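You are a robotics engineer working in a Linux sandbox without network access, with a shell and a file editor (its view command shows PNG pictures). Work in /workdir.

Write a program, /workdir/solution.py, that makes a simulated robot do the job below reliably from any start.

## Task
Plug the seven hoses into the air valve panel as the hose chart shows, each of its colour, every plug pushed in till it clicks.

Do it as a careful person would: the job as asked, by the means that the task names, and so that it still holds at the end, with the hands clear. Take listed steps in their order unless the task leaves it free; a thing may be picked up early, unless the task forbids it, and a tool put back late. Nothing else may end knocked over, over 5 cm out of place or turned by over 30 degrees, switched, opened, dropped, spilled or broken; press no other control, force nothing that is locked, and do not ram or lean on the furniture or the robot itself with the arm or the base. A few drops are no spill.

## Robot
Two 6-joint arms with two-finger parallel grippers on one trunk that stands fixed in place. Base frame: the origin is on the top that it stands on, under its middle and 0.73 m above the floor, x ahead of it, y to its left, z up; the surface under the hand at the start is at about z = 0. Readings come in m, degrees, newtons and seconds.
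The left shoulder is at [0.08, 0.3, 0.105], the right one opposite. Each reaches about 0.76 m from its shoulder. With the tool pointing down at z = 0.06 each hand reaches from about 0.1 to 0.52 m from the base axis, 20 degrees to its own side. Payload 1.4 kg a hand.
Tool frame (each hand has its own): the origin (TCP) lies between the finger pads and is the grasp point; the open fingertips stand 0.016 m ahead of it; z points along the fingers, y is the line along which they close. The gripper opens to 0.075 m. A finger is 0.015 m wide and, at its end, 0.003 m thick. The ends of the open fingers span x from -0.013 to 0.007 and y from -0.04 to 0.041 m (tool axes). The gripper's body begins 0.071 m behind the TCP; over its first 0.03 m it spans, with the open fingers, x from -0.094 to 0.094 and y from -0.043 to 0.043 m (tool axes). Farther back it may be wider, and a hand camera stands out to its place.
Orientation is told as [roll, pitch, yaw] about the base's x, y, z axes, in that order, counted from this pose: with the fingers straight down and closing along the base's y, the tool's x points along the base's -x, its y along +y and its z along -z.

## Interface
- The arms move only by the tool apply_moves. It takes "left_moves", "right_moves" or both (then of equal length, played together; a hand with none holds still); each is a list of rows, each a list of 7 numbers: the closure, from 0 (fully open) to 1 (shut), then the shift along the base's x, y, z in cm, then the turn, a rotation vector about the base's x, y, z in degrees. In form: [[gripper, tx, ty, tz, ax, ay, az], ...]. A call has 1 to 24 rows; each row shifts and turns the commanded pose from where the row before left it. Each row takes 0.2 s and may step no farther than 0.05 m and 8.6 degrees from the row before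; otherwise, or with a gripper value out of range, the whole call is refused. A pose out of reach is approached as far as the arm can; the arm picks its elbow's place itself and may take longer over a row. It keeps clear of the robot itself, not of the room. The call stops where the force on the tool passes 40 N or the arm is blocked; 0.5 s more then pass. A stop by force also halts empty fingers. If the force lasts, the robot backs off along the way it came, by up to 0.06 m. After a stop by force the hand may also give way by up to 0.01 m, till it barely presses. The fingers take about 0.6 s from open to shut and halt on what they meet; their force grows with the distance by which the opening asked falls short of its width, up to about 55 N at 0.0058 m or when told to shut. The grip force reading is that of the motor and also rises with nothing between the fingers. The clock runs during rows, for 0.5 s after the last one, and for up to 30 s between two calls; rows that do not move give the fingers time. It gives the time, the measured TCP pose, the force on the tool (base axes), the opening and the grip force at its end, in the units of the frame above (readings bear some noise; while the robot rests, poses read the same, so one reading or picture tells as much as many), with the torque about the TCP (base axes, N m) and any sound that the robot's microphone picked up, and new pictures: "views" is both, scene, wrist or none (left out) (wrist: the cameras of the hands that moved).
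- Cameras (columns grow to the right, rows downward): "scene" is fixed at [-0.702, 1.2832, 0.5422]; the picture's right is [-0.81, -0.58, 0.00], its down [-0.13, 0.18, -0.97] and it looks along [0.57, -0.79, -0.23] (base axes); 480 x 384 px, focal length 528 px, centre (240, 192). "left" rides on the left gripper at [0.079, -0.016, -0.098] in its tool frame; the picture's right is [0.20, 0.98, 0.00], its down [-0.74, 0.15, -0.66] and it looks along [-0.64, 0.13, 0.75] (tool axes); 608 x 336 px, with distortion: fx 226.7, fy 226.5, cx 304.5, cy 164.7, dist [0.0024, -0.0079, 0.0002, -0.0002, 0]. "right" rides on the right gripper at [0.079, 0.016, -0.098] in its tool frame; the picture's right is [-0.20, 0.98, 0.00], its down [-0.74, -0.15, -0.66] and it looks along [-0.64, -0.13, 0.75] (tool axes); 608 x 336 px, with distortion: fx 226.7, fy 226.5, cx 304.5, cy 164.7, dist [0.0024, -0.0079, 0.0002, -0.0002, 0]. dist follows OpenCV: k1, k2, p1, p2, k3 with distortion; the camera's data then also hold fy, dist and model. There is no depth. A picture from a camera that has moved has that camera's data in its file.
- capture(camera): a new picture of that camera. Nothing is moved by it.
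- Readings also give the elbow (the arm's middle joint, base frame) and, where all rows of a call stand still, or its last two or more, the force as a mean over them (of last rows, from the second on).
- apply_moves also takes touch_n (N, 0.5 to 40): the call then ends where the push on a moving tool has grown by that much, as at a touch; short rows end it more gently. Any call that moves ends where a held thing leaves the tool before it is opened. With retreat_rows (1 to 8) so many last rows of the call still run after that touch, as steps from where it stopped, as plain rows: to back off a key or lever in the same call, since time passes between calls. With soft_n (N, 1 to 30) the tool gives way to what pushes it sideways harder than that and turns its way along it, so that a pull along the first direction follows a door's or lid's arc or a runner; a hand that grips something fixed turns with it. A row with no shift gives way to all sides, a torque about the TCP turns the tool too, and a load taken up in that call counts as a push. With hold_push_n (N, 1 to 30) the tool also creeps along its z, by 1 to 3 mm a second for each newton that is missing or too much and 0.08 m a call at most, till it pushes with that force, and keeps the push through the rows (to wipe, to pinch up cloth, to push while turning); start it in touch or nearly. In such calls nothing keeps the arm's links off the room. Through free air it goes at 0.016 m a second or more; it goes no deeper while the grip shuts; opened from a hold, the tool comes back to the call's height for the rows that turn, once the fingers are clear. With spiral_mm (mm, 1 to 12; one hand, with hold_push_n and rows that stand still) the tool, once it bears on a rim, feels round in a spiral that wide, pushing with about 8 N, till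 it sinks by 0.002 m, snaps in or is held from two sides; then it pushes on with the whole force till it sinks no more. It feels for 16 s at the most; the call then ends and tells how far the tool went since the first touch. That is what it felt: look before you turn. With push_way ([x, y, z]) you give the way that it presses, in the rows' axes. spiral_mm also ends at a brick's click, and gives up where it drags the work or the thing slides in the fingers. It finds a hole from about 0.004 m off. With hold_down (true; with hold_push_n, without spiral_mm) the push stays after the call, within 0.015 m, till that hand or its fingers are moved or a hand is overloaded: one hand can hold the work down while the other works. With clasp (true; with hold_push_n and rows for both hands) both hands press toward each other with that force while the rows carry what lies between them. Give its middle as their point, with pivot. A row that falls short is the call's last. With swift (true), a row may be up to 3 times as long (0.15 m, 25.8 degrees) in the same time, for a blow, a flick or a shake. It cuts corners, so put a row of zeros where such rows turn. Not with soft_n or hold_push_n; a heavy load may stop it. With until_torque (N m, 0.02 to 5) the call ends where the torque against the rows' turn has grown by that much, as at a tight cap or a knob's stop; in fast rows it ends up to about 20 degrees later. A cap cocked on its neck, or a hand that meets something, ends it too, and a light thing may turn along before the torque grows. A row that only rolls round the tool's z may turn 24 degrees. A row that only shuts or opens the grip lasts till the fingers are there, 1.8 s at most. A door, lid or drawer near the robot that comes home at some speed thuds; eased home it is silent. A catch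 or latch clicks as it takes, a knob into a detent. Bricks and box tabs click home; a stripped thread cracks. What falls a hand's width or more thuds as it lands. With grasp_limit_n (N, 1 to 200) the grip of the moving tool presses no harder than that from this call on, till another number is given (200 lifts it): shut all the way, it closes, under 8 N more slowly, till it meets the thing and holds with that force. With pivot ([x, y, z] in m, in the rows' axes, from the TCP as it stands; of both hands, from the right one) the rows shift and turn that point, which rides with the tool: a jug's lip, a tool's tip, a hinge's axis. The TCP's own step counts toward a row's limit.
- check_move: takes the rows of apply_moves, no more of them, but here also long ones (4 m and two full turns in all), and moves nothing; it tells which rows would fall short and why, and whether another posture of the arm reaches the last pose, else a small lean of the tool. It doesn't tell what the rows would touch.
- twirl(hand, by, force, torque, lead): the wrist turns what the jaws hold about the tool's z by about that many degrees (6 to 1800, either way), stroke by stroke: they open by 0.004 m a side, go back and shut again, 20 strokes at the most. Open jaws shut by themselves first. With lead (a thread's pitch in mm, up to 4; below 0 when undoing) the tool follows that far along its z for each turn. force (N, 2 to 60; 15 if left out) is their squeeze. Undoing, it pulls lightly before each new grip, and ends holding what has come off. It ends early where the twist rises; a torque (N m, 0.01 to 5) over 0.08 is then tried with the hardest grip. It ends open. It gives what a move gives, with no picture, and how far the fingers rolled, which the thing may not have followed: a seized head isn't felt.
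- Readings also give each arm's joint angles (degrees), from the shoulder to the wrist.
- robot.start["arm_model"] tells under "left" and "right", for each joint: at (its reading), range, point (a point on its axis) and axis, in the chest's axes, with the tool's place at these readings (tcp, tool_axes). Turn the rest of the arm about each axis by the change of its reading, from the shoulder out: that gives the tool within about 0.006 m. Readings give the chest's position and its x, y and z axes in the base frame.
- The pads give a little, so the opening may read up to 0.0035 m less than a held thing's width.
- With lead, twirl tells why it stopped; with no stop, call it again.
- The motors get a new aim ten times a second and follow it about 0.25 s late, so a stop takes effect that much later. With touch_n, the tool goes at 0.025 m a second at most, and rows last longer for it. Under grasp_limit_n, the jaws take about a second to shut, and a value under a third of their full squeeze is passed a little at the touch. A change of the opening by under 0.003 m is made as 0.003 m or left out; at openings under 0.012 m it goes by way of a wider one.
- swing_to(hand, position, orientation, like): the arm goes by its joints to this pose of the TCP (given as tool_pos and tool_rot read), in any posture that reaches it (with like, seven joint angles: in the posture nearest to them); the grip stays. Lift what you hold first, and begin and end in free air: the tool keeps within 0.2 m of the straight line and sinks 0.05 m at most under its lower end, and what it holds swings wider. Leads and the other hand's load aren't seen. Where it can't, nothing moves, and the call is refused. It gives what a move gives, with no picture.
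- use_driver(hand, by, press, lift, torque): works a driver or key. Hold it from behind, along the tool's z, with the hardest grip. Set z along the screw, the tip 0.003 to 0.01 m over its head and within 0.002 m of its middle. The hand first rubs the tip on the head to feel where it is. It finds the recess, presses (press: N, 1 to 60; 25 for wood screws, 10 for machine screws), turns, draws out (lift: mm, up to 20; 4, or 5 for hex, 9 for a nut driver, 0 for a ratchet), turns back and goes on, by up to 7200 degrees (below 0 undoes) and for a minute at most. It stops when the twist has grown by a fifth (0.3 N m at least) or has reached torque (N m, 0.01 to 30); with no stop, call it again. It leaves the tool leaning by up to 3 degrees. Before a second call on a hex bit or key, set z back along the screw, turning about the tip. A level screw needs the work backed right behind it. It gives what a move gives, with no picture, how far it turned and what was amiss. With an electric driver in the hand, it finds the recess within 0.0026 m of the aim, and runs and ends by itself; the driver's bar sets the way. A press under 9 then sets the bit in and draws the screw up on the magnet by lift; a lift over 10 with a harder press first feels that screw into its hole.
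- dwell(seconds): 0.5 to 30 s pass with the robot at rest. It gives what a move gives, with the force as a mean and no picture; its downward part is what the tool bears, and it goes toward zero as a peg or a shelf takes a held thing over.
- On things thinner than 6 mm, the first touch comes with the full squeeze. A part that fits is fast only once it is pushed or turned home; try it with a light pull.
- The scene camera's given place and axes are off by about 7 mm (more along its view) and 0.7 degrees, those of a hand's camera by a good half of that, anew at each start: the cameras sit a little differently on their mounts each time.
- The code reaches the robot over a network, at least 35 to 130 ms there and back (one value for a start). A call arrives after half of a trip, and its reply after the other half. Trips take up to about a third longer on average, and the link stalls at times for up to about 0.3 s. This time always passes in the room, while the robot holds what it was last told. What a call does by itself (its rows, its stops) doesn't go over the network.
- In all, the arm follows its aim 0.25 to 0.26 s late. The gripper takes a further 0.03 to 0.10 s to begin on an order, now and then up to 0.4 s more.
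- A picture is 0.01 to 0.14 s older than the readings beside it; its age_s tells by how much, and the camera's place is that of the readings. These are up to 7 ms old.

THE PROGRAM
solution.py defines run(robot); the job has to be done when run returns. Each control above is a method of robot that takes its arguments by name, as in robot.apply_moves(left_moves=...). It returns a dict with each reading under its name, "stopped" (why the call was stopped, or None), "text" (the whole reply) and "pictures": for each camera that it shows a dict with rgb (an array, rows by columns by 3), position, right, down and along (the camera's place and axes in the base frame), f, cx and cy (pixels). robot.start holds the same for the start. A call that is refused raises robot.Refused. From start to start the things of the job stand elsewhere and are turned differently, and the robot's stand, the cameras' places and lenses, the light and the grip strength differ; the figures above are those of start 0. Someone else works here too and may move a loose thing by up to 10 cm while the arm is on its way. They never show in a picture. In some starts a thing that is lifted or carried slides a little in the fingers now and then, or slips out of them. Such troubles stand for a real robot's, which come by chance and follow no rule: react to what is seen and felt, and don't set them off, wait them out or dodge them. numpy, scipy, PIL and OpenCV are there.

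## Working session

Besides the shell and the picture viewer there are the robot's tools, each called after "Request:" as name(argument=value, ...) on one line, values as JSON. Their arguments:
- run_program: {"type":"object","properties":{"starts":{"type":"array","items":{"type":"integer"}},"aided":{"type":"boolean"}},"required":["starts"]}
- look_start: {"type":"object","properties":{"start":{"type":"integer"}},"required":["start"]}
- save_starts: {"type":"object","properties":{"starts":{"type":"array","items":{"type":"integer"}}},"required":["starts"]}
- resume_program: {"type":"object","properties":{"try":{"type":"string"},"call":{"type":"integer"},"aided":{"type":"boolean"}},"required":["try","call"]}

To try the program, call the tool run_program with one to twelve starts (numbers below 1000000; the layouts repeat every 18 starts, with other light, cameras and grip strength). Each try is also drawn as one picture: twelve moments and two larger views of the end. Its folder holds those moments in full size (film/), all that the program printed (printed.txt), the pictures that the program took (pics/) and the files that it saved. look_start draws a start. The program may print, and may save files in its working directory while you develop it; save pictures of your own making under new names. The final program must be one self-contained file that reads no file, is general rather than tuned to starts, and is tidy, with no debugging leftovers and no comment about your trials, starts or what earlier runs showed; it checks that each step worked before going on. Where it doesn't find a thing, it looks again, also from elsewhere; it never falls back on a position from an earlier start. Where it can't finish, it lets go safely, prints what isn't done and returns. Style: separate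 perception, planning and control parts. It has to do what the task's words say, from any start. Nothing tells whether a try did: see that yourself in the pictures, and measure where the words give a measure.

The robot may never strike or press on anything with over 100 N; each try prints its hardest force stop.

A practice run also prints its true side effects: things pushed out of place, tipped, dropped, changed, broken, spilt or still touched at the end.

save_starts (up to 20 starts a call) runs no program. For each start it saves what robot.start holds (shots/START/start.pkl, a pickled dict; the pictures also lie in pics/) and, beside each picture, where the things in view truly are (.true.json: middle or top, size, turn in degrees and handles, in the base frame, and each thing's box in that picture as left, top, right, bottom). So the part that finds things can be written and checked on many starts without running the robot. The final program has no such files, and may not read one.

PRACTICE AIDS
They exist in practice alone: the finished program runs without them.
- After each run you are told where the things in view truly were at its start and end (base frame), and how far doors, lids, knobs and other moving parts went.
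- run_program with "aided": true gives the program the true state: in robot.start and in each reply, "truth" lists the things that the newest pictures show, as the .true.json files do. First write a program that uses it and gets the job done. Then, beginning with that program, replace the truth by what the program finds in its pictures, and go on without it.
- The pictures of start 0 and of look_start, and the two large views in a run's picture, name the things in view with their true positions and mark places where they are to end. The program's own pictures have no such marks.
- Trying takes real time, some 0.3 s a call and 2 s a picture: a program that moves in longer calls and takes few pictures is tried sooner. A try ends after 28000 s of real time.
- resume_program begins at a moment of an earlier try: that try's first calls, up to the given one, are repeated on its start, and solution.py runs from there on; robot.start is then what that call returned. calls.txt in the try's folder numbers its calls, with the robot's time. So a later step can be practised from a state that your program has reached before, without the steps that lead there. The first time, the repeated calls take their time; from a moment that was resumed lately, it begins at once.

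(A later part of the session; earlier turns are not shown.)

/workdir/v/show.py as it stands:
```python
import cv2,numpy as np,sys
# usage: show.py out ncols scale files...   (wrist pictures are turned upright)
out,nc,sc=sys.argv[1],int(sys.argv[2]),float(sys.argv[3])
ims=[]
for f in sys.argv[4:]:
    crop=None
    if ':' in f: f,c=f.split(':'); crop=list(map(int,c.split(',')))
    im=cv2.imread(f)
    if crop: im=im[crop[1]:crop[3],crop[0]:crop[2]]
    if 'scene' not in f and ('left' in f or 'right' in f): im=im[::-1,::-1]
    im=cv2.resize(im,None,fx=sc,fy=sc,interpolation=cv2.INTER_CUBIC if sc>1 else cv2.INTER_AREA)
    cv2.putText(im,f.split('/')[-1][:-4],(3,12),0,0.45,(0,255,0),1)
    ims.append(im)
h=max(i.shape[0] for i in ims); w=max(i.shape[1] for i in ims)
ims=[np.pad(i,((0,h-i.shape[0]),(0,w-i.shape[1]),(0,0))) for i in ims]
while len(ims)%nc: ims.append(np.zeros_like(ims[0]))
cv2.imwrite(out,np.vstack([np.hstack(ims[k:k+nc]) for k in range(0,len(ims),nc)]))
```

```bash
cd /workdir && cat src/e_world.py; cat dev/trace.py
```

```text
# ======================================================================================
# Planning: what stands where
# ======================================================================================

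@functools.cache
def hand_model(side, opening):
    """The hand as boxes in the tool frame, points on them, and the room that each point needs."""
    x0, thickness, z0, z1 = FINGER_STEPS.T
    finger = np.c_[x0, 0 * x0 + 0.0075, 0 * x0 + opening / 2, thickness + opening / 2, z0, z1]

    def mirrored(boxes):
        return boxes[:, [0, 1, 3, 2, 4, 5]] * [1, 1, -1, -1, 1, 1]

    boxes = np.vstack([finger, mirrored(finger), HAND_BOXES if side == "left" else mirrored(HAND_BOXES)])
    points = np.vstack([grid(*[np.linspace(low, high, 2 + int((high - low) / 0.016)) for low, high in box.reshape(3, 2)])
                        for box in boxes])
    points = points[(box_distance(points, boxes).min(1) > -1e-6) & (points[:, 2] > -0.135)]
    return boxes, points, 0.06 * (FINGERTIP - points[:, 2])


@functools.cache
def solids(filled):
    """All that a hand can knock against on the panel, as boxes in the panel's frame."""
    collars = [(x - 0.008, x + 0.008, y - 0.008, y + 0.008, 0, COLLAR_TOP) for x, y in SOCKETS.values()]
    return np.vstack([panel_boxes(filled), collars, np.r_[PLATE, 0, PLATE_TOP]])


def misfit(a, b):
    """How unlike the two ends of an untouched hose these plugs lie."""
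    gap = b.pose.p - a.pose.p
    return (abs(np.linalg.norm(gap) - PLUG_SPACING) / 0.03 + np.linalg.norm(a.axis - b.axis)
            + abs(gap @ (a.axis + b.axis)) / 0.1)


def pair_up(plugs):
    """The pairs among plugs of one colour that lie like the two ends of one hose."""
    def best(rest):
        if len(rest) < 2:
            return 0.0, []
        options = [best(rest[1:])]
        for other in rest[1:]:
            if misfit(rest[0], other) < 2:
                cost, pairs = best([plug for plug in rest[1:] if plug is not other])
                options.append((cost + misfit(rest[0], other) - 2, pairs + [(rest[0], other)]))
        return min(options, key=lambda option: option[0])

    return best(list(plugs)[:10])[1]


class World:
    """The panel with its seated plugs and the ways that their hoses curl, the chart and the loose plugs."""

    def __init__(self, calibration):
        self.calibration = calibration
        self.dot, self.seated, self.curls, self.plugs = None, {}, {}, []

    def mouth(self, socket):
        return self.calibration.panel.apply(np.r_[SOCKETS[socket], COLLAR_TOP])

    def outlet(self, socket):
        """Where the hose leaves a plug that is seated in this socket."""
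        return self.mouth(socket) + UP * (BODY_HALF - CONE_END)

    def seat(self, socket):
        return plug_pose(self.mouth(socket) + UP * BODY_HALF, -UP)

    def note(self, plug):
        """Enters a loose plug in place of what was known there; returns whether it is new."""
        twins = [other for other in self.loose(plug.colour) if np.linalg.norm(other.pose.p - plug.pose.p) < 0.015]
        self.forget(*twins)
        self.plugs.append(plug)
        return not twins

    def forget(self, *plugs):
        self.plugs = [plug for plug in self.plugs if plug not in plugs]

    def loose(self, colour):
        return [plug for plug in self.plugs if plug.colour == colour]

    def pairs(self):
        return [pair for colour in COLOURS for pair in pair_up(self.loose(colour))]

    def partner(self, plug):
        return next((b if a is plug else a for a, b in self.pairs() if plug in (a, b)), None)

    def curl(self, plug):
        """The direction in which this plug's hose bends by itself, or None."""
        partner = self.partner(plug)
        return plug.curl if partner is None else unit(partner.pose.p - plug.pose.p)

    def unbegun(self, colour):
        """How many hoses of this colour are in no socket."""
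        return sum(hose.colour == colour and not self.ends(hose) for hose in CHART)

    def rested(self, plug):
        """The plug set on the table or the plate, if it was seen to be in it or just over it."""
        rings = BODY_RINGS + CONE_RINGS + STEM_RINGS
        points = self.calibration.panel.local(plug.pose.apply([UP * z for _, z in rings]))
        floor = PLATE_TOP * (box_distance(points, np.r_[PLATE, -1, 1][None])[:, 0] < -0.002)
        gap = (points[:, 2] - floor - np.array(rings)[:, 0] * math.sqrt(1 - min(1.0, plug.axis[2] ** 2))).min()
        return Plug(plug.colour, plug.pose.shifted(-gap * UP * (gap < 0.003)), plug.score)

    def ends(self, hose):
        return [socket for socket, other in self.seated.items() if other == hose]

    def slack(self, anchor, point, way):
        """How much hose is left over if it runs from its socket to a point that it leaves in this direction."""
        chord = self.outlet(anchor) - point
        bends = np.arccos(np.clip([-unit(chord)[2], unit(chord) @ way], -1, 1))
        return HOSE_LENGTHS[self.seated[anchor].colour] - np.linalg.norm(chord) - 0.016 * (bends - np.sin(bends)).sum()

    def held_slack(self, anchor, tool, held, outlet):
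        """The same for a hose that leaves the fingers on this side of the tool's x."""
        rear = held.apply(UP * CONE_END)
        gate = np.array([max(rear[0], 0.012) if outlet > 0 else min(rear[0], -0.008 - 0.7 * (PAD - rear)[2]),
                         0.0, rear[2] - 0.8 * (PAD - rear)[2]])
        return self.slack(anchor, tool.apply(gate), outlet * tool.R[:, 0]) - 1.3 * np.linalg.norm(gate - rear)

    def chart_gap(self, points):
        """Distance from the chart's stand; without its dot, from wherever it may be."""
        x, y, z = self.calibration.panel.local(points).T
        front, beside = PLATE[1] + 0.005, np.abs(y + 0.01) - 0.34
        if self.dot is not None:
            front = np.maximum(front, self.dot[0] - CHART_FOOT - 0.13 * np.abs(y - self.dot[1]))
            beside = np.maximum(y - self.dot[1] - CHART_LEFT, self.dot[1] - CHART_RIGHT - y)
        ahead = (front - x) * math.cos(CHART_LEAN) + z * math.sin(CHART_LEAN)
        return np.max([ahead, beside, z - CHART_TOP], axis=0)

    def gaps(self, points):
        """Each point's distance from the nearest hard thing."""
        posts = np.linalg.norm(points[:, None, :2] - POSTS[:, :2], axis=2) - POSTS[:, 2]
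        gaps = np.min([points[:, 2], self.chart_gap(points), np.maximum(posts, points[:, 2:] - POSTS[:, 3]).min(1)], 0)
        local = self.calibration.panel.local(points)
        near = (local[:, 2] < 0.11) & (np.abs(local[:, :2]) < (0.18, 0.22)).all(1)
        gaps[near] = np.minimum(gaps[near], box_distance(local[near], solids(tuple(self.seated))).min(1, initial=1.0))
        return gaps

    def clearance(self, side, tool, opening):
        _, points, room = hand_model(side, opening)
        return (self.gaps(tool.apply(points)) - room).min()

    def headroom(self, side, tool, opening):
        """How far the hand can sink before it meets the table or the panel."""
        points, boxes = self.calibration.panel.local(tool.apply(hand_model(side, opening)[1])), solids(tuple(self.seated))
        over = ((points[:, None, :2] > boxes[:, [0, 2]]) & (points[:, None, :2] < boxes[:, [1, 3]])).all(2)
        return (points[:, 2] - (over * boxes[:, 5]).max(1)).min()

    def soft_things(self, without=None):
        """Points on the hoses and loose plugs, each with what it costs to touch it."""
        things = [(np.zeros((0, 3)), 0.0)]
        for hose in CHART:
            if len(self.ends(hose)) == 2:
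                a, b = map(self.outlet, self.ends(hose))
                things.append((hose_curve(a, UP, b, UP, HOSE_LENGTHS[hose.colour]), 0.1))
        for a, b in self.pairs():
            if without not in (a, b):
                things.append((hose_curve(a.rear, -a.axis, b.rear, -b.axis, HOSE_LENGTHS[a.colour]), 0.5))
        things += [(plug.pose.apply(np.outer(np.linspace(CONE_END, STEM_END, 6), UP)), 1.0)
                   for plug in self.plugs if plug is not without]
        return things

    def hanging_hose(self, anchor, plug=None):
        """The same for a hose with one plug seated; without the other one, wherever it may hang."""
        if plug is not None:
            return [] if plug.hose is None else [(plug.hose, 1.2)]
        start, length = self.outlet(anchor), HOSE_LENGTHS[self.seated[anchor].colour]
        return [(hose_curve(start, UP, start + HANGING_SPAN * heading(angle) - 0.02 * UP, UP, length),
                 0.25 if length < SHORT_HOSE else 0.05) for angle in np.arange(6) * math.pi / 3]


class SoftThings:
    """Tells how badly a hand would brush against things that give way."""

    def __init__(self, things):
        self.points = np.vstack([points for points, _ in things])
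        self.weights = np.concatenate([np.full(len(points), weight) for points, weight in things])

    def cost(self, side, tool, opening, margin=0.01):
        local = tool.local(self.points)
        near = (np.abs(local - [0, 0, -0.08]) < np.add((0.1, 0.065, 0.1), margin)).all(1)
        gaps = box_distance(local[near], hand_model(side, opening)[0]).min(1, initial=1.0)
        return float(np.clip(1 - gaps / margin, 0, 1) @ self.weights[near])


class PlugSearch:
    """The search within a radius for a plug in any posture that is not among the known ones.

    With an anchor it has to be the free plug of the hose in that socket. places tells where to look next.
    """

    def __init__(self, world, colour, middle, radius, likely, anchor):
        self.world, self.colour, self.anchor, self.area = world, colour, anchor, (middle, radius)
        self.likely, self.views, self.plug, self.sure = likely * (1, 1, 0), [], None, False
        self.places = self.likely + grid((-0.05, 0, 0.05), (-0.05, 0, 0.05), [0.015])

    def is_new(self, points):
        new = np.ones(len(points), bool)
        for plug in self.world.loose(self.colour) if self.world.unbegun(self.colour) else []:
            new &= np.linalg.norm((points - plug.pose.p)[:, :2], axis=1) > 0.022
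        for socket in self.world.seated:
            new &= np.linalg.norm(points - self.world.seat(socket).p, axis=1) > 0.018
        return new

    def allowed(self, points):
        middle, radius = self.area
        return ((self.world.gaps(points) > 0.003) & (np.linalg.norm((points - middle)[:, :2], axis=1) < radius)
                & self.is_new(points))

    def lies_in_a_pair(self, plug):
        """Whether a view shows the plug beside another one, as the two of an untouched hose lie."""
        def distance(points):
            return np.linalg.norm((points - plug.pose.p)[..., :2], axis=-1)

        return any(distance(one.pose.p) < 0.025 and misfit(one, other) < 1 for view in self.views for one, other in
                   itertools.permutations(find_lying_plugs(view, self.colour, lambda points: distance(points) < 0.08), 2))

    def likelihood(self, plug):
        """How likely this is the wanted plug; zero or less if it is not to be taken for it."""
        if not self.is_new(plug.pose.p[None])[0]:
            return 0.0
        if self.anchor is None:
            return plug.score
        if self.world.unbegun(self.colour) and self.lies_in_a_pair(plug):
            return 0.0
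        ties = np.mean([joined(view, self.colour, self.world.seat(self.anchor).p, plug.pose.p) for view in self.views])
        return plug.score + 0.3 * ties - 15 * max(0.0, -self.world.slack(self.anchor, plug.rear, -plug.axis))

    def best(self, views, least):
        found = [(self.likelihood(plug), plug) for plug in find_plugs(views, self.colour, self.allowed, *self.area)]
        likelihood, plug = max(found, key=lambda option: option[0], default=(0.0, None))
        return self.world.rested(plug) if likelihood > least else None

    def add(self, view):
        self.views.append(view)
        if len(self.views) > 1:
            self.plug = self.best(self.views, 0.3) or (self.best(self.views[-2:], 0.75) if self.views[2:] else None)
        if self.plug is not None:
            self.places = self.plug.pose.apply(np.outer((-0.012, 0.0, 0.012), UP))
            if self.anchor is not None:
                self.plug.hose = trace_hose(self.views, self.colour, hose_curve(
                    self.world.outlet(self.anchor), UP, self.plug.rear, -self.plug.axis, HOSE_LENGTHS[self.colour]))
            shares = [plug_share(view, self.colour, self.plug.pose) or 0.0 for view in self.views]
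            self.sure = sum(share > 0.5 for share in shares) >= 3 or self.plug.score > 0.88
            return
        middle, radius = self.area
        hints = plug_hints(self.views, self.colour, self.allowed, middle, radius)
        around = [middle * (1, 1, 0) + share * radius * heading(angle) + UP * z
                  for share, angle, z in grid((0.25, 0.5, 0.8), np.arange(12) * math.pi / 6, (0.01, 0.045))]
        self.places = hints[np.argsort(np.linalg.norm(hints - self.likely, axis=1))[:12]] if len(hints) else np.array(around)


# ---------------- dev harness ----------------
import pickle, time, traceback, os, sys, types
np.set_printoptions(suppress=True, precision=1, linewidth=220)
SPY=None; T0=time.time(); DEPTH=[0]; D=math.degrees
def log(*a):
    with open('dev.txt','a') as f: print('[%d]'%(SPY.n if SPY else 0)+' '*DEPTH[0],*a,file=f)
class Spy:
    def __init__(s,robot,n0=0):
        s.r=robot; s.start=robot.start; s.Refused=robot.Refused; s.n=n0; s.truth=[]; s.t=0; s.pics=0; s.last=None
    def __getattr__(s,name):
        if name.startswith('__'): raise AttributeError(name)
        f=getattr(s.r,name)
        def g(**k):
            try: r=f(**k)
            except s.Refused as e: log('REFUSED',e); raise
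            s.n+=1; s.t=r.get('time_s',s.t)
            if name=='capture': s.truth=r.get('truth',[]); s.pics+=1; cv2.imwrite('p%04d_%s.jpg'%(s.n,k['camera']),r["pictures"][k["camera"]]['rgb'][...,2::-1],[1,92])
            if r.get('stopped'): log('STOP',r['stopped'][:70])
            for l in r['text'].split('\n'):
                if not l.startswith(('left_','right_','time_s','chest','stopped','left joints','right joints')) and 'stops so far' not in l and name!='capture' and l.strip(): log('>',l[:200])
            return r
        return g
    def __reduce__(s): return (dict,())
def hs(h): return 'none' if h is None else 'p%s phi %.0f along %.1f'%(h.p*1000,D(hold_angle(h)),hold_place(h)*1000)
def ps(p): return 'none' if p is None else '%s %s ax%s sc %.2f'%(p.colour,(p.pose.p*1000).round(),(p.axis*10),p.score)
def near_truth(colour,x):
    P=[t for t in SPY.truth if t['name']==colour+' hose plug']
    if not P: return None
    return min(P,key=lambda t:np.linalg.norm(np.array(t['centre'])-x))
def ts(colour,pose):
    x=pose.apply(UP*0.0031); t=near_truth(colour,x)
    return '' if t is None else '| truth d%s tilt %s (est %.0f)'%(((np.array(t['centre'])-x)*1000).round(),t['tilt'],D(math.acos(min(1,abs(pose.R[2,2])))))
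def wrap(owner,name,before=None,after=None):
    f=owner[name] if isinstance(owner,dict) else getattr(owner,name)
    def g(*a,**k):
        if before: log(name,before(*a,**k))
        DEPTH[0]+=1; t=time.time()
        try: r=f(*a,**k)
        except Trouble as e:
            if not hasattr(e,'said'): e.said=1; log('TROUBLE',name,e)
            raise
        finally: DEPTH[0]-=1
        if after: log(name,'->',after(r,*a,**k),'(%.1fs)'%(time.time()-t) if time.time()-t>1.5 else '')
        return r
    if isinstance(owner,dict): owner[name]=g
    else: setattr(owner,name,g)
def tl(T): return '%s h %.0f lean %.0f'%((T.p*1000).round(),D(math.atan2(-T.R[0,1],T.R[1,1])),D(math.acos(min(1,-T.R[2,2]))))
def tipof(h,i): return ((h.arm.tool@h.held).apply(UP*STEM_END)-h.world.mouth(i.socket))*1000
def save_ck(job,*a):
    JOB[0]=job; vp={s:h.viewpoints for s,h in job.hands.items()}
    for h in job.hands.values(): h.viewpoints=None; h.arm.reply=None
    pickle.dump(job,open('ck_%d.pkl'%SPY.n,'wb'))
    if not os.path.exists('lens.pkl'): pickle.dump({s:v.lens for s,v in vp.items()},open('lens.pkl','wb'))
    for s,h in job.hands.items(): h.viewpoints=vp[s]
    return '==== %s sim %.0f real %.0f pics %d'%(a,SPY.t,time.time()-T0,SPY.pics)
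G=globals()
_fhp=fit_held_plug
def fit_held_plug(view,colour,expected,miss):
    h=JOB[0].hands[JOB[0].active]; v=copy.copy(view); v.grey=v.colours=None; v.horizon=v.horizon>0
    with open('held.pkl','ab') as f: pickle.dump((SPY.n,h.side,v,colour,expected,h.arm.tool,SPY.truth,h.arm.width),f)
    r=_fhp(view,colour,expected,miss)
    if not r[1] and abs(hold_angle(expected)-1.45)<0.5: log('UNCLEAR',hs(r[0]))
    return r
JOB=[None]; COST=[0]
_gr=Planner.grasp
def _gr2(*a):
    r=_gr(*a); COST[0]=r[0]; return r
Planner.grasp=_gr2
wrap(Job,'plug_in',save_ck)
wrap(Job,'find_panel',None,lambda r,j:'%d views %s'%(len(r),j.calibration.state[:3]*1000))
wrap(Job,'survey',None,lambda r,j,*a,**k:'%s dot %s'%([len(j.world.loose(c)) for c in COLOURS],j.world.dot is not None))
wrap(Job,'scan',None,lambda r,j,*a:ps(r.plug)+(ts(r.colour,r.plug.pose) if r.plug else '')+' views %d sure %d'%(len(r.views),r.sure))
def _lo(h,sw):
    tool=sw.pose(h.world,h.held,1.0)[0]; f=h.arm.follow; out=[]
    def g(*a,**k):
        r=f(*a,**k); d=h.arm.tool.apply(PAD)-tool.apply(PAD); i=sw.inward(h.world); out.append(np.array([-d@i,d@np.cross(UP,i),d[2]])*1000); return r
    h.arm.follow=g
    try: return _lean(h,sw)
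    finally: del h.arm.follow; log('lean short',*out,'grip %.1f w %.1f'%(h.arm.reply[h.side+'_grasp_force'],h.arm.width*1000))
_lean=Hand.lean_on; Hand.lean_on=_lo
wrap(G,'points_back',None,lambda r,*a:r)
wrap(Hand,'brush',lambda h,m,w:w)
wrap(Hand,'gauge',None,lambda r,*a:r)
wrap(Hand,'draw_out',None,lambda r,*a:r)
wrap(G,'find_plugs',None,lambda r,v,*a:'%d views: '%len(v)+'; '.join(ps(p) for p in r))
wrap(Hand,'take',lambda h,g,t:'%s %s | %s | tool %s o %.0f ol %d cost %.1f gap %.0f side %.0f'%(g.side,ps(g.plug),hs(g.held),tl(g.tool),g.opening*1000,g.trail.outlet,COST[0],-1 if g.plug.hose is None else 1000*box_distance(g.tool.local(g.plug.hose[:-2]),hand_model(g.side,g.opening)[0]).min(),D(math.asin(abs(g.closing[2])))),lambda r,h,*a:'%s w %.1f'%(hs(h.held),h.arm.width*1000))
wrap(Hand,'unplug',lambda h,g,n,t:'%s from %d | %s | tool %s'%(g.side,n,hs(g.held),tl(g.tool)),lambda r,h,*a:'%s w %.1f'%(hs(h.held),h.arm.width*1000))
wrap(Job,'inspect',lambda j:'',lambda r,j:sorted(j.world.seated))
wrap(G,'plug_share',None,lambda r,v,c,p:'%s %s %s'%(c,(p.p*1000).round(),r))
_hrun=Hand.run
def _hr(h,path,*o):
    try: _hrun(h,path,*o)
    except Trouble:
        log('HELD UP q',h.arm.q,'goal',path[-1],'from',path[0],len(path),repr(h.arm.reply['text'][:900])); raise
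Hand.run=_hr
wrap(Hand,'find_again',None,lambda r,h,g,drop=0:'%s %s drop %.1f err %s %s'%(r,ps(g.plug),drop*1000,(g.tool.p-h.arm.tool.p)*1000,ts(g.plug.colour,g.plug.pose)))
wrap(Hand,'measure_held',None,lambda r,h,*a:'%s w %.1f %s'%(hs(h.held),h.arm.width*1000,ts(h.grasp.plug.colour,h.arm.tool@h.held)))
wrap(Hand,'stand_up',lambda h,s,t:'%s %s sense %d slope %.0f end %.0f'%('wall' if s.spot.place[2]<0.0135 else 'inner',(s.spot.place[:2]*1000).round(),s.sense,D(s.slope),D(s.angle)))
wrap(Hand,'insert',lambda h,i,t:'%d %s land %s curl %s'%(i.socket,tl(i.tool(h.world,h.held)),None if i.landing is None else (i.landing*1000).round(),i.curl),lambda r,*a:r)
def tl2(h): return np.degrees((h.arm.tool@h.held).R[:2,2])
INS=[None]
_ins=Hand.insert
def _i2(h,i,t): INS[0]=i; return _ins(h,i,t)
Hand.insert=_i2
wrap(Hand,'press',None,lambda r,h,e,s,*a:'%s tip %s tilt %s F %s w %.1f'%(s[-1][:2],tipof(h,INS[0]),tl2(h),h.arm.force,h.arm.width*1000))
NN=[0]
_nd=Arm.nudge
def _n2(a,p,t):
    NN[0]+=1; q,l,T=a.q,a.lead,a.tool; _nd(a,p,t)
    with open('nudge.pkl','ab') as f: pickle.dump((SPY.n,a.side,q,l,a.goal,a.lead,a.q,t,a.tool.apply(T.local(p))-p),f)
Arm.nudge=_n2
def _dp(h,*d):
    a=tipof(h,INS[0]); r=_dip(h,*d); log('dip after %d nudges from %s to %s tilt %s F %s'%(NN[0],a,tipof(h,INS[0]),tl2(h),h.arm.force)); NN[0]=0; return r
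_dip=Hand.dip; Hand.dip=_dp
def _sp(r,h):
    d=h.arm.tool.twist_to(r[1]); x=h.held.apply(UP*STEM_END)
    with open('flex.pkl','ab') as f: pickle.dump((h.side,h.arm.q,h.arm.tool,r[1],x,h.arm.force,h.arm.goal,h.arm.load,h.arm.lead),f)
    return 'flex %s rot %s F %s'%((r[1].apply(x)-h.tip)*1000,np.degrees(d[3:]),h.arm.force)
wrap(Hand,'see_pressed',None,_sp)
_look=Hand.look
def look(h):
    x=np.array([0,0,0.045]); a=h.arm.tool.apply(x); v=_look(h); d=(h.arm.tool.apply(x)-a)*1000
    if h.held is not None: log('look moved',d)
    return v
Hand.look=look
wrap(Hand,'put_down',lambda h,T,t:'none' if T is None else tl(T))
wrap(Hand,'travel',None,lambda r,h,T,*a,**k:'%s %s F %s'%(h.side,tl(T),h.arm.force))
for n in ('run','glide','joints'): wrap(Hand,n)
_run=run
def run(robot):
    global SPY
    m=types.ModuleType('<run_path>'); m.__dict__.update(globals()); sys.modules['<run_path>']=m
    SPY=Spy(robot,RESUME[1] if RESUME else 0)
    try:
        if not RESUME: _run(SPY)
        else:
            job=pickle.load(open('/workdir/runs/%s/ck_%d.pkl'%RESUME,'rb')); job.robot=SPY
            lens=pickle.load(open('/workdir/runs/%s/lens.pkl'%RESUME[0],'rb'))
            for s,h in job.hands.items(): h.arm.__dict__.setdefault('pops',0); h.arm.robot=SPY; h.viewpoints=Viewpoints(job.world,s,lens[s])
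            job.prepare=lambda:None
            del job.prepare; Job.prepare=lambda j:None
            job.run(); job.finish()
    except Stop: log('stopped by harness')
    except Exception: log(traceback.format_exc()); print(traceback.format_exc()[-400:])
    log('END sim %.0f real %.0f pics %d'%(SPY.t,time.time()-T0,SPY.pics))
class Stop(BaseException): pass
COUNT=[0]
_plug_in=Job.plug_in
def _limited(*a):
    COUNT[0]+=1
    if SPY.t>LIMIT: save_ck(a[0]); raise Stop
    return _plug_in(*a)
Job.plug_in=_limited
```

```bash
cd /workdir && python3 dev/att.py 038 78 79 80 81 82 85 | cut -c1-230
```

```text
== 038_start78 ['END sim 1280 real 3007 pics 141']
  12 t  26 r12-14 1 l z 6 tilt 89 phi   0 lean  4 side  3 c  7.0 gap -1 |0 W25>80 0 68 I3 66. 64......... OK
  77 t 138 r12-14  FAIL plug_in: ed plug can be reached
  84 t 155 r12-14 U l from 3 phi 70 lean 20 I3 71. 72.. OK
 117 t 225 r12-14  FAIL plug_in: ed plug can be reached
 121 t 235 r12-14 U l from 3 phi 70 lean 20 I3 67. 70... OK
 157 t 307 r12-14  FAIL plug_in: ed plug can be reached
 163 t 321 r12-14 U l from 3 phi 70 lean 20 I1 69. 69.. OK FAIL travel: ree way for the left hand
 190 t 377 r12-14  FAIL plug_in: ed plug can be reached
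 202 t 408 r12-14 U l from 1 phi 80 lean 10 I3 78. 80.. OK
 227 t 462 r12-14  FAIL plug_in: ed plug can be reached
 231 t 472 r12-14 U l from 3 phi 70 lean 20 I3 67. 68. 68.. OK
 265 t 538 r12-14 2 r z 7 tilt 91 phi 170 lean 11 side  1 c  5.4 gap 29 |171 W25>80 171 91 I12 89. 91.. OK
 314 t 635 r12-14 U l from 3 phi 70 lean 20 I14 ? 70.. 72.. OK
 346 t 681 r11-13 1 l z 7 tilt 90 phi 170 lean 14 side 10 c  4.5 gap -1 FAIL take: fingers did not close on the p
 357 t 700 r11-13 1 l z 7 tilt 88 phi 170 lean 15 side 12 c  5.5 gap -1 |171 W25>80 171 94 W70>80 ? 94 85 I13 85. 85.. OK
 418 t 802 r11-13 2 l z 8 tilt 83 phi 170 lean  3 side  1 c  4.3 gap 20 |170 W25>90 170 89 I11 88. 90....... OK
 471 t 881 y5-10 1 l z 7 tilt 90 phi  10 lean 10 side  1 c  3.3 gap -1 |10 W25>80 10 66 I5 66. 67.. OK
 510 t 949 y5-10 2 l z10 tilt109 phi   0 lean 20 side  4 c  4.9 gap 19 |1 W25>80 1 68 I10 64. 64.... OK
 558 t1026 y7-8 1 r z 6 tilt 90 phi 170 lean 11 side  4 c  9.0 gap -1 |170 W25>80 170 88 I7 89. 88.. OK
 600 t1099 y7-8 2 l z 8 tilt 82 phi 170 lean 18 side 18 c  5.5 gap 13 FAIL take: fingers did not close on the p
 623 t1144 y7-8 2 r z13 tilt 85 phi  10 lean  8 side  6 c  6.5 gap 32 FAIL take: fingers did not close on the p
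 650 t1195 y7-8 2 l z 7 tilt 88 phi 160 lean 18 side  3 c  5.7 gap 29 |160 W14>70 160 79 I8 80. ? 80.. OK
== 038_start79 ['END sim 1291 real 3511 pics 140']
  12 t  28 r12-14 1 l z 7 tilt 90 phi   0 lean  4 side  4 c  6.6 gap -1 |0 W25>80 0 ? 87 W70>70 82 62 W70>80 61 80 I2 80. 80.. OK
  71 t 153 r12-14 2 r z19 tilt 51 phi  40 lean 15 side 15 c  2.0 gap 18 |41 N55>80 41 71 I12 70. 67.. OK
 120 t 249 r12-14 U r from 2 phi 70 lean 20 I14 66. 69.. OK
 150 t 290 r11-13 1 l z 7 tilt 90 phi 160 lean 20 side  2 c  4.5 gap -1 |160 W25>80 160 78 I13 78. 79.. OK
 190 t 360 r11-13 2 l z10 tilt 73 phi 170 lean  7 side  0 c  4.9 gap 31 |172 W25>90 172 89 I11 88. 89.... OK
 240 t 442 y5-10 1 l z 6 tilt 89 phi 170 lean 10 side  1 c  3.2 gap -1 |170 W25>80 170 56 W40>80 ? 56 74 I5 74. 76.. OK
 285 t 520 y5-10 2 l z13 tilt 75 phi  10 lean  5 side  1 c  3.5 gap 18 |10 N55>80 10 ? 114 N70>80 114 74 I10 74. 74.... OK
 340 t 611 y7-8 1 r z 6 tilt 90 phi 170 lean 10 side  3 c  5.2 gap -1 |170 W25>80 170 76 I7 77. 77.. OK
 380 t 684 y7-8 2 r z 7 tilt 91 phi 170 lean 12 side  3 c  5.5 gap 27 |170 W25>70 170 67 I8 ? 67. ? 67......... ? 67. ? 67....... ? 68. ? 68... OK
 523 t 861 b2-9 1 r z 6 tilt 90 phi 170 lean 10 side  1 c  5.5 gap -1 |170 W25>80 170 59 W40>90 55 95 W70>80 95 88 I2 86. 86... OK
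 588 t 973 b2-9 2 r z16 tilt 59 phi 170 lean 26 side 14 c  4.2 gap 38 |169 W14>90 169 FAIL stand_up: plug did not turn between the 
 613 t1025 b2-9 2 r z 7 tilt 90 phi 170 lean 10 side  0 c  4.1 gap 24 |170 W14>90 170 96 I9 95. 95.. OK
 653 t1092 b1-4 1 r z 6 tilt 90 phi 170 lean 10 side  2 c  5.3 gap -1 |171 W25>80 171 57 W40>80 58 91 W70>70 90 65 I1 67. 69..... OK
 718 t1205 b1-4 2 l z 7 tilt 91 phi   0 lean 14 side 14 c  5.1 gap  7 |1 N55>70 1 86 I4 86. 85.. OK
== 038_start80 ['END sim 1283 real 3219 pics 152']
  10 t  21 r12-14 1 l z 7 tilt 90 phi 170 lean 11 side  4 c  6.5 gap -1 |170 W25>80 170 77 I5 77. 77.. OK
  44 t  94 r12-14 2 l z10 tilt 74 phi 170 lean  9 side  8 c  3.6 gap 37 |169 W25>80 169 77 I12 78.. 79.. OK
  92 t 163 r12-14 U l from 5 phi 70 lean 20 I14 70. 71. OK
 122 t 199 r11-13 1 l z 6 tilt 90 phi 160 lean 20 side  2 c  4.3 gap -1 |161 W25>80 161 67 I13 68. 68.... OK
 172 t 270 r11-13 2 l z10 tilt 73 phi -10 lean 31 side 15 c  5.9 gap 10 |-7 N55>80 -7 69 I11 ? 72. 70.. OK
 217 t 335 y5-10 1 l z 7 tilt 90 phi 170 lean 10 side  0 c  3.3 gap -1 |171 W25>80 171 61 I5 61.. 64........... OK
 279 t 422 y5-10 2 l z 7 tilt 89 phi 170 lean 10 side  1 c  3.3 gap 31 |170 W25>80 170 89 I10 91. ? 91.. OK
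 325 t 493 y7-8 1 r z 6 tilt 90 phi 170 lean 10 side  2 c  5.2 gap -1 |170 W25>80 170 77 I7 78.. 79.. OK
 364 t 563 y7-8 2 r z 7 tilt 91 phi   0 lean 11 side 11 c  8.3 gap 21 |-0 N25>70 -0 ? 81 W70>60 87 49 N70>70 49 76 I8 ? 76. ? 76...... OK
 446 t 688 b2-9 1 r z 6 tilt 90 phi 170 lean 11 side  4 c  5.7 gap -1 |170 W25>80 170 78 I2 77. 78.. OK
 483 t 748 b2-9 2 l z24 tilt 32 phi  30 lean 40 side 21 c  4.9 gap 14 |32 N55>90 32 79 I9 ? FAIL measure_held: plug does not sit well in the 
 516 t 812 b2-9 2 r z16 tilt 71 phi  20 lean 47 side 46 c  8.4 gap 20 |22 N55>80 22 74 I9 73.. 74..... OK
 581 t 922 b1-4 1 r z 6 tilt 91 phi 170 lean 11 side  4 c  4.9 gap -1 |171 W25>80 171 76 I1 ? 77. ? 76.. OK
 621 t 989 b1-4 2 l z13 tilt 66 phi  10 lean 29 side 25 c  3.8 gap  9 |11 N55>70 11 83 I4 82. 81 ? 80. 83.. OK
 674 t1074 b3-6 1 l z 6 tilt 90 phi 170 lean 11 side  4 c  5.5 gap -1 |171 W25>90 171 87 I3 88.. 89.. OK
 715 t1140 b3-6 2 l z14 tilt 65 phi 170 lean 16 side  5 c  3.0 gap 34 |172 W25>70 172 FAIL stand_up: plug did not turn between the 
 741 t1192 b3-6 2 l z 7 tilt 90 phi 170 lean 10 side  2 c  3.7 gap 23 |170 W25>70 170 81 W70>60 81 76 I6 76. 77. OK
== 038_start81 ['END sim 1285 real 3143 pics 161']
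  10 t  22 r12-14 1 l z 6 tilt 90 phi 170 lean 10 side  3 c  7.5 gap -1 |170 W25>80 170 77 I3 76. 78.. OK
  51 t 109 r12-14  FAIL plug_in: other plug of the hose in sock
  73 t 167 r12-14 U r from 3 phi 70 lean 20 I2 67. 68.. OK
 100 t 230 r12-14 2 r z41 tilt 91 phi 170 lean 12 side  5 c  4.7 gap 18 FAIL take: red plug keeps moving away
 124 t 269 r12-14 2 r z41 tilt 89 phi 170 lean 10 side  5 c  4.8 gap 11 FAIL take: red plug keeps moving away
 147 t 304 r12-14 2 r z41 tilt 90 phi 180 lean  2 side  2 c  5.9 gap 17 FAIL take: fingers did not get down to th
 162 t 330 r12-14 U r from 2 phi 70 lean 20 I2 66. 67.. OK
 191 t 390 r12-14  FAIL plug_in: other plug of the hose in sock
 211 t 443 r12-14 U r from 2 phi 80 lean 10 I6 ? 80. 78.. OK
 236 t 499 r12-14 2 r z 7 tilt 89 phi 160 lean 19 side  0 c  3.8 gap 40 |161 W40>80 161 80 I12 80. 80.. OK
 273 t 555 r12-14 U r from 6 phi 70 lean 20 I14 65.. 69.... OK
 306 t 599 r11-13 1 l z 6 tilt 90 phi 170 lean 16 side 12 c  5.8 gap -1 |171 W25>80 171 76 I13 75. 76.. OK
 350 t 668 r11-13 2 l z10 tilt 75 phi  20 lean  7 side  5 c  4.3 gap 18 |20 N55>70 20 67 I11 68. 69... OK
 398 t 745 y5-10 1 l z 7 tilt 89 phi 170 lean 10 side  3 c  3.6 gap -1 |170 W25>80 170 89 I5 89. 90.. OK
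 435 t 810 y5-10 2 l z 7 tilt 90 phi 170 lean 10 side  0 c  3.8 gap 24 |170 W25>70 170 76 W70>60 78 75 W70>60 77 76 FAIL plug_in: plug could not be brought upri
 485 t 901 y5-10 2 l z 7 tilt 93 phi 170 lean 13 side  0 c  4.3 gap 45 |169 W25>70 169 80 W70>60 78 75 W70>60 75 75 FAIL plug_in: plug could not be brought upri
 537 t 990 y5-10 2 l z10 tilt 75 phi 170 lean  5 side  0 c  5.1 gap 32 |170 W25>70 170 78 W70>60 79 72 I10 ? 72. ? 74.. OK
 593 t1072 y7-8 1 r z 6 tilt 90 phi  10 lean 10 side  0 c  4.8 gap -1 |10 W25>80 10 ? 114 W40>80 114 71 I7 71. 73.. OK
 640 t1157 y7-8  FAIL plug_in: ellow plug can be reached
 644 t1164 y7-8 U r from 7 phi 70 lean 20 I7 69. 70.. OK
 671 t1208 y7-8 2 l z13 tilt 68 phi  30 lean  8 side  3 c  4.9 gap  8 |34 N55>90 34 99 I8 99.. 99.. OK
== 038_start82 ['END sim 1256 real 3100 pics 169']
  14 t  30 r12-14 1 r z 6 tilt 90 phi -10 lean 10 side  0 c  7.1 gap -1 |-10 W25>80 -10 78 I5 78. 75 75. 75.. OK
  64 t 118 r12-14 2 r z14 tilt 78 phi -10 lean 22 side  0 c  4.0 gap 12 |-10 W25>80 -10 64 I12 65. 64.. OK
 102 t 182 r12-14 U r from 5 phi 70 lean 20 I14 71. 71.. OK
 129 t 215 r11-13 1 r z 7 tilt 90 phi -10 lean 31 side 30 c  6.0 gap -1 FAIL take: fingers did not close on the p
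 148 t 244 r11-13 1 r z 6 tilt 90 phi -10 lean 31 side 29 c  6.9 gap -1 FAIL take: fingers did not close on the p
 166 t 276 r11-13 1 r z12 tilt 92 phi 180 lean 43 side 43 c 10.9 gap -1 FAIL take: fingers did not close on the p
 190 t 323 r11-13 1 r z 7 tilt 89 phi -10 lean 34 side 32 c  8.2 gap -1 |-11 W25>70 -11 75 I13 74. 76...... OK
 251 t 411 r11-13 2 r z11 tilt 72 phi   0 lean 23 side 14 c  5.1 gap 16 |1 N40>80 1 FAIL stand_up: plug did not turn between the 
 279 t 460 r11-13 2 r z14 tilt 64 phi 160 lean 14 side 13 c  6.2 gap 41 |159 N55>90 159 ? 105 N70>70 ? 105 75 I11 ? 76.. 78.. OK
 339 t 548 y5-10 1 r z 7 tilt 91 phi   0 lean  2 side  2 c  3.1 gap -1 |1 W25>80 1 91 I5 91. 90.. OK
 379 t 609 y5-10 2 r z 7 tilt 89 phi  10 lean 10 side  0 c  3.5 gap 28 |11 W25>80 11 ? 120 N70>80 120 90 I10 89. 90.. OK
 430 t 685 y7-8 1 r z 6 tilt 90 phi   0 lean  4 side  4 c  4.7 gap -1 |0 W25>80 0 72 I7 71. 70... OK
 478 t 761 y7-8 2 r z 7 tilt 90 phi 170 lean 10 side  2 c  4.5 gap 39 |170 W25>80 170 89 I8 89. 89.. OK
 522 t 830 b2-9 1 r z 6 tilt 90 phi   0 lean  0 side  0 c 14.4 gap -1 |-0 W25>70 -0 73 I2 71. 73. OK
 562 t 889 b2-9 2 r z25 tilt 23 phi  30 lean 37 side  3 c  4.7 gap 15 FAIL take: fingers did not close on the p
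 590 t 940 b2-9 2 r z25 tilt 22 phi  30 lean 39 side  6 c  5.1 gap 13 |30 N55>70 30 54 N55>90 53 79 I9 79. 80. OK
 641 t1027 b1-4 1 r z 7 tilt 91 phi   0 lean  1 side  1 c  7.1 gap -1 |0 W25>90 0 ? 87 I1 78. 77.. OK
 680 t1092 b1-4 2 r z26 tilt 52 phi  20 lean 23 side 13 c 28.5 gap-11 FAIL take: fingers did not close on the p
 700 t1135 b1-4 2 l z27 tilt 48 phi  90 lean 48 side  8 c 17.2 gap -5 FAIL take: fingers did not close on the p
 717 t1170 b1-4 2 r z30 tilt 36 phi  60 lean 34 side 32 c  8.8 gap  2 FAIL take: blue plug has moved
 733 t1208 b1-4 U r from 1 phi 80 lean 10 I1 ? 80. ? 81. 82.. OK
== 038_start85 ['END sim 1275 real 3096 pics 161']
  38 t  67 r12-14 1 l z 6 tilt 90 phi   0 lean  5 side  5 c  6.7 gap -1 |0 W25>80 0 ? 103 W70>80 ? 103 90 I3 ? 91. 91.. OK
  86 t 160 r12-14 2 l z12 tilt 70 phi 170 lean 11 side  1 c  3.4 gap 25 |174 W25>80 FAIL run: left arm was held up
 108 t 212 r12-14 2 l z 7 tilt 92 phi 170 lean 12 side  1 c  3.2 gap 20 |170 W25>80 170 76 I12 76. ? 77.. OK
 149 t 274 r12-14 U l from 3 phi 70 lean 20 I14 68. 69....... OK
 188 t 326 r11-13 1 l z 6 tilt 90 phi 170 lean 13 side  7 c  4.4 gap -1 |170 W25>80 170 FAIL stand_up: plug did not turn between the 
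 214 t 372 r11-13 1 l z 7 tilt 90 phi 160 lean 20 side  4 c  6.0 gap -1 |160 W25>80 160 ? 77 I13 74. 73.. OK
 257 t 439 r11-13 2 l z18 tilt 55 phi 170 lean 43 side 30 c  5.6 gap 31 |169 W25>90 169 FAIL stand_up: plug did not turn between the 
 293 t 513 r11-13 2 l z 7 tilt 89 phi 160 lean 19 side  2 c  4.5 gap 20 |161 N55>90 161 88 I11 84. 86.. OK
 337 t 584 y5-10 1 l z 7 tilt 90 phi 170 lean 10 side  1 c  3.4 gap -1 |170 W25>80 170 94 I5 92. 94.... OK
 385 t 667 y5-10 2 l z 7 tilt 91 phi 170 lean 11 side  1 c  3.5 gap 39 |170 W25>80 170 70 I10 ? 70. 72.. OK
 427 t 738 y7-8 1 r z 7 tilt 90 phi 170 lean 11 side  6 c  6.5 gap -1 |170 W25>70 170 82 W70>60 ? 81 71 I7 74. 74.... OK
 488 t 838 y7-8 2 l z10 tilt 73 phi   0 lean 18 side  5 c  7.3 gap  7 |1 N25>80 1 ? 91 I8 84. 83. OK
 534 t 916 b2-9 1 l z 6 tilt 90 phi   0 lean  5 side  5 c  7.0 gap -1 |0 W25>80 0 82 I2 82. 83.. OK
 570 t 975 b2-9 2 l z25 tilt 23 phi  30 lean 37 side  3 c  4.8 gap 13 FAIL take: blue plug keeps moving away
 591 t1011 b2-9 2 l z26 tilt 11 phi  40 lean 39 side  2 c  4.3 gap 14 |34 N55>70 34 59 I9 59. ? 59... OK
 631 t1078 b1-4 1 l z 7 tilt 89 phi   0 lean  5 side  5 c  8.3 gap -1 FAIL take: fingers did not close on the p
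 648 t1111 b1-4 1 l z 7 tilt 89 phi   0 lean  3 side  3 c 11.8 gap -1 |-0 W25>90 -0 ? 115 W40>90 115 93 I3 91. 91.. OK
 703 t1209 b1-4 2 l z17 tilt 72 phi  20 lean 28 side 28 c  5.0 gap 11 |16 N55>80 16 69 I1 70. 69. OK
```

```bash
cd /workdir && grep -n "" runs/038_start78/dev.txt | sed -n '1,200p' | grep -v "look moved\|dip after\|see_pressed\|press ->\|> " | cut -c1-220 | awk 'NR<75'
```

```text
6:[12] plug_in ==== (Hose(colour='red', sockets=(12, 14)), None, 0) sim 26 real 43 pics 5
7:[12]  take left red [465. 275.   6.] ax[-5.7 -8.2 -0.1] sc 0.93 | p[11.5  0.  10.5] phi 0 along -11.0 | tool [472. 284.  17.] h 55 lean 4 o 30 ol -1 cost 7.0 gap -1 side 3
10:[17]   STOP stopped in row 5 (left hand): the force on the tool changed by as much
13:[20]  stand_up wall [107. 144.] sense -1 slope 25 end 80
17:[29]   lean short [13.4 -0.3 -4.6] [10.3 -0.3 -4.6] [ 4.8  0.1 -4. ] [-1.7  0.3 -1.9] [-2.4  0.3 -1.8] grip 7.2 w 12.7
21:[32]  insert 3 [280. -23.  67.] h 25 lean 22 land [168.  96.  10.] curl 120
44:[77] plug_in ==== (Hose(colour='red', sockets=(12, 14)), None, 0) sim 138 real 344 pics 12
56:[84]  TROUBLE plug_in no red plug can be reached
57:[84] plug_in ==== (Hose(colour='red', sockets=(12, 14)), 3, 1) sim 155 real 371 pics 15
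58:[84]  unplug left from 3 | p[ 3.1  0.  17.5] phi 70 along -7.5 | tool [280. -22.  69.] h 0 lean 20
63:[101]  insert 3 [280. -23.  70.] h 15 lean 20 land [167.  94.  10.] curl 135
79:[117] plug_in ==== (Hose(colour='red', sockets=(12, 14)), None, 1) sim 225 real 558 pics 20
86:[121]  TROUBLE plug_in no red plug can be reached
87:[121] plug_in ==== (Hose(colour='red', sockets=(12, 14)), 3, 2) sim 235 real 573 pics 22
88:[121]  unplug left from 3 | p[ 3.1  0.  17.5] phi 70 along -7.5 | tool [280. -23.  69.] h 10 lean 20
93:[131]  insert 3 [282. -23.  69.] h -0 lean 20 land [167.  94.  10.] curl 120
110:[157] plug_in ==== (Hose(colour='red', sockets=(12, 14)), None, 2) sim 307 real 781 pics 27
122:[163]  TROUBLE plug_in no red plug can be reached
123:[163] plug_in ==== (Hose(colour='red', sockets=(12, 14)), 3, 3) sim 321 real 805 pics 30
124:[163]  unplug left from 3 | p[ 3.1  0.  17.5] phi 70 along -7.5 | tool [280. -23.  69.] h 0 lean 20
129:[173]  insert 1 [282.  59.  69.] h 45 lean 20 land [124. 104.  10.] curl 165
130:[173]    TROUBLE travel no free way for the left hand
145:[190] plug_in ==== (Hose(colour='red', sockets=(12, 14)), None, 3) sim 377 real 928 pics 35
163:[202]  TROUBLE plug_in no red plug can be reached
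164:[202] plug_in ==== (Hose(colour='red', sockets=(12, 14)), 1, 4) sim 408 real 969 pics 40
165:[202]  unplug left from 1 | p[ 1.8  0.  17.9] phi 80 along -7.5 | tool [283.  60.  70.] h 30 lean 10
170:[210]  insert 3 [282. -24.  70.] h 30 lean 10 land [167.  94.  10.] curl 165
186:[227] plug_in ==== (Hose(colour='red', sockets=(12, 14)), None, 4) sim 462 real 1100 pics 45
193:[231]  TROUBLE plug_in no red plug can be reached
194:[231] plug_in ==== (Hose(colour='red', sockets=(12, 14)), 3, 5) sim 472 real 1115 pics 47
195:[231]  unplug left from 3 | p[ 3.1  0.  17.5] phi 70 along -7.5 | tool [280. -24.  69.] h 10 lean 20
200:[241]  insert 3 [282. -24.  68.] h 30 lean 20 land [ 167. -140.   10.] curl 180
```

```bash
cd /workdir && cat v/p.sh; v/p.sh 038_start78 3 1 - 78 80 82 84 118 120; ls runs/038_start78 | head -30 | tr '\n' ' '
```

```text
#!/bin/bash
# p.sh run ncols scale crop calls... 
r=$(ls -d /workdir/runs/$1* | head -1); nc=$2; sc=$3; crop=$4; shift 4; f=""
for n in "$@"; do p=$(ls $r/p*.jpg | awk -v n=$n -F/ 'substr($NF,2,4)+0>=n{print;exit}'); if [ "$crop" = "-" ]; then f="$f $p"; else f="$f $p:$crop"; fi; done
python3 /workdir/v/show.py /workdir/v/a.png $nc $sc $f
calls.txt ck_117.pkl ck_12.pkl ck_121.pkl ck_157.pkl ck_163.pkl ck_190.pkl ck_202.pkl ck_227.pkl ck_231.pkl ck_265.pkl ck_314.pkl ck_346.pkl ck_357.pkl ck_418.pkl ck_471.pkl ck_510.pkl ck_558.pkl ck_600.pkl ck_623.pkl ck_650.pkl ck_699.pkl ck_77.pkl ck_84.pkl dev.txt film film.png flex.pkl held.pkl lens.pkl 
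```

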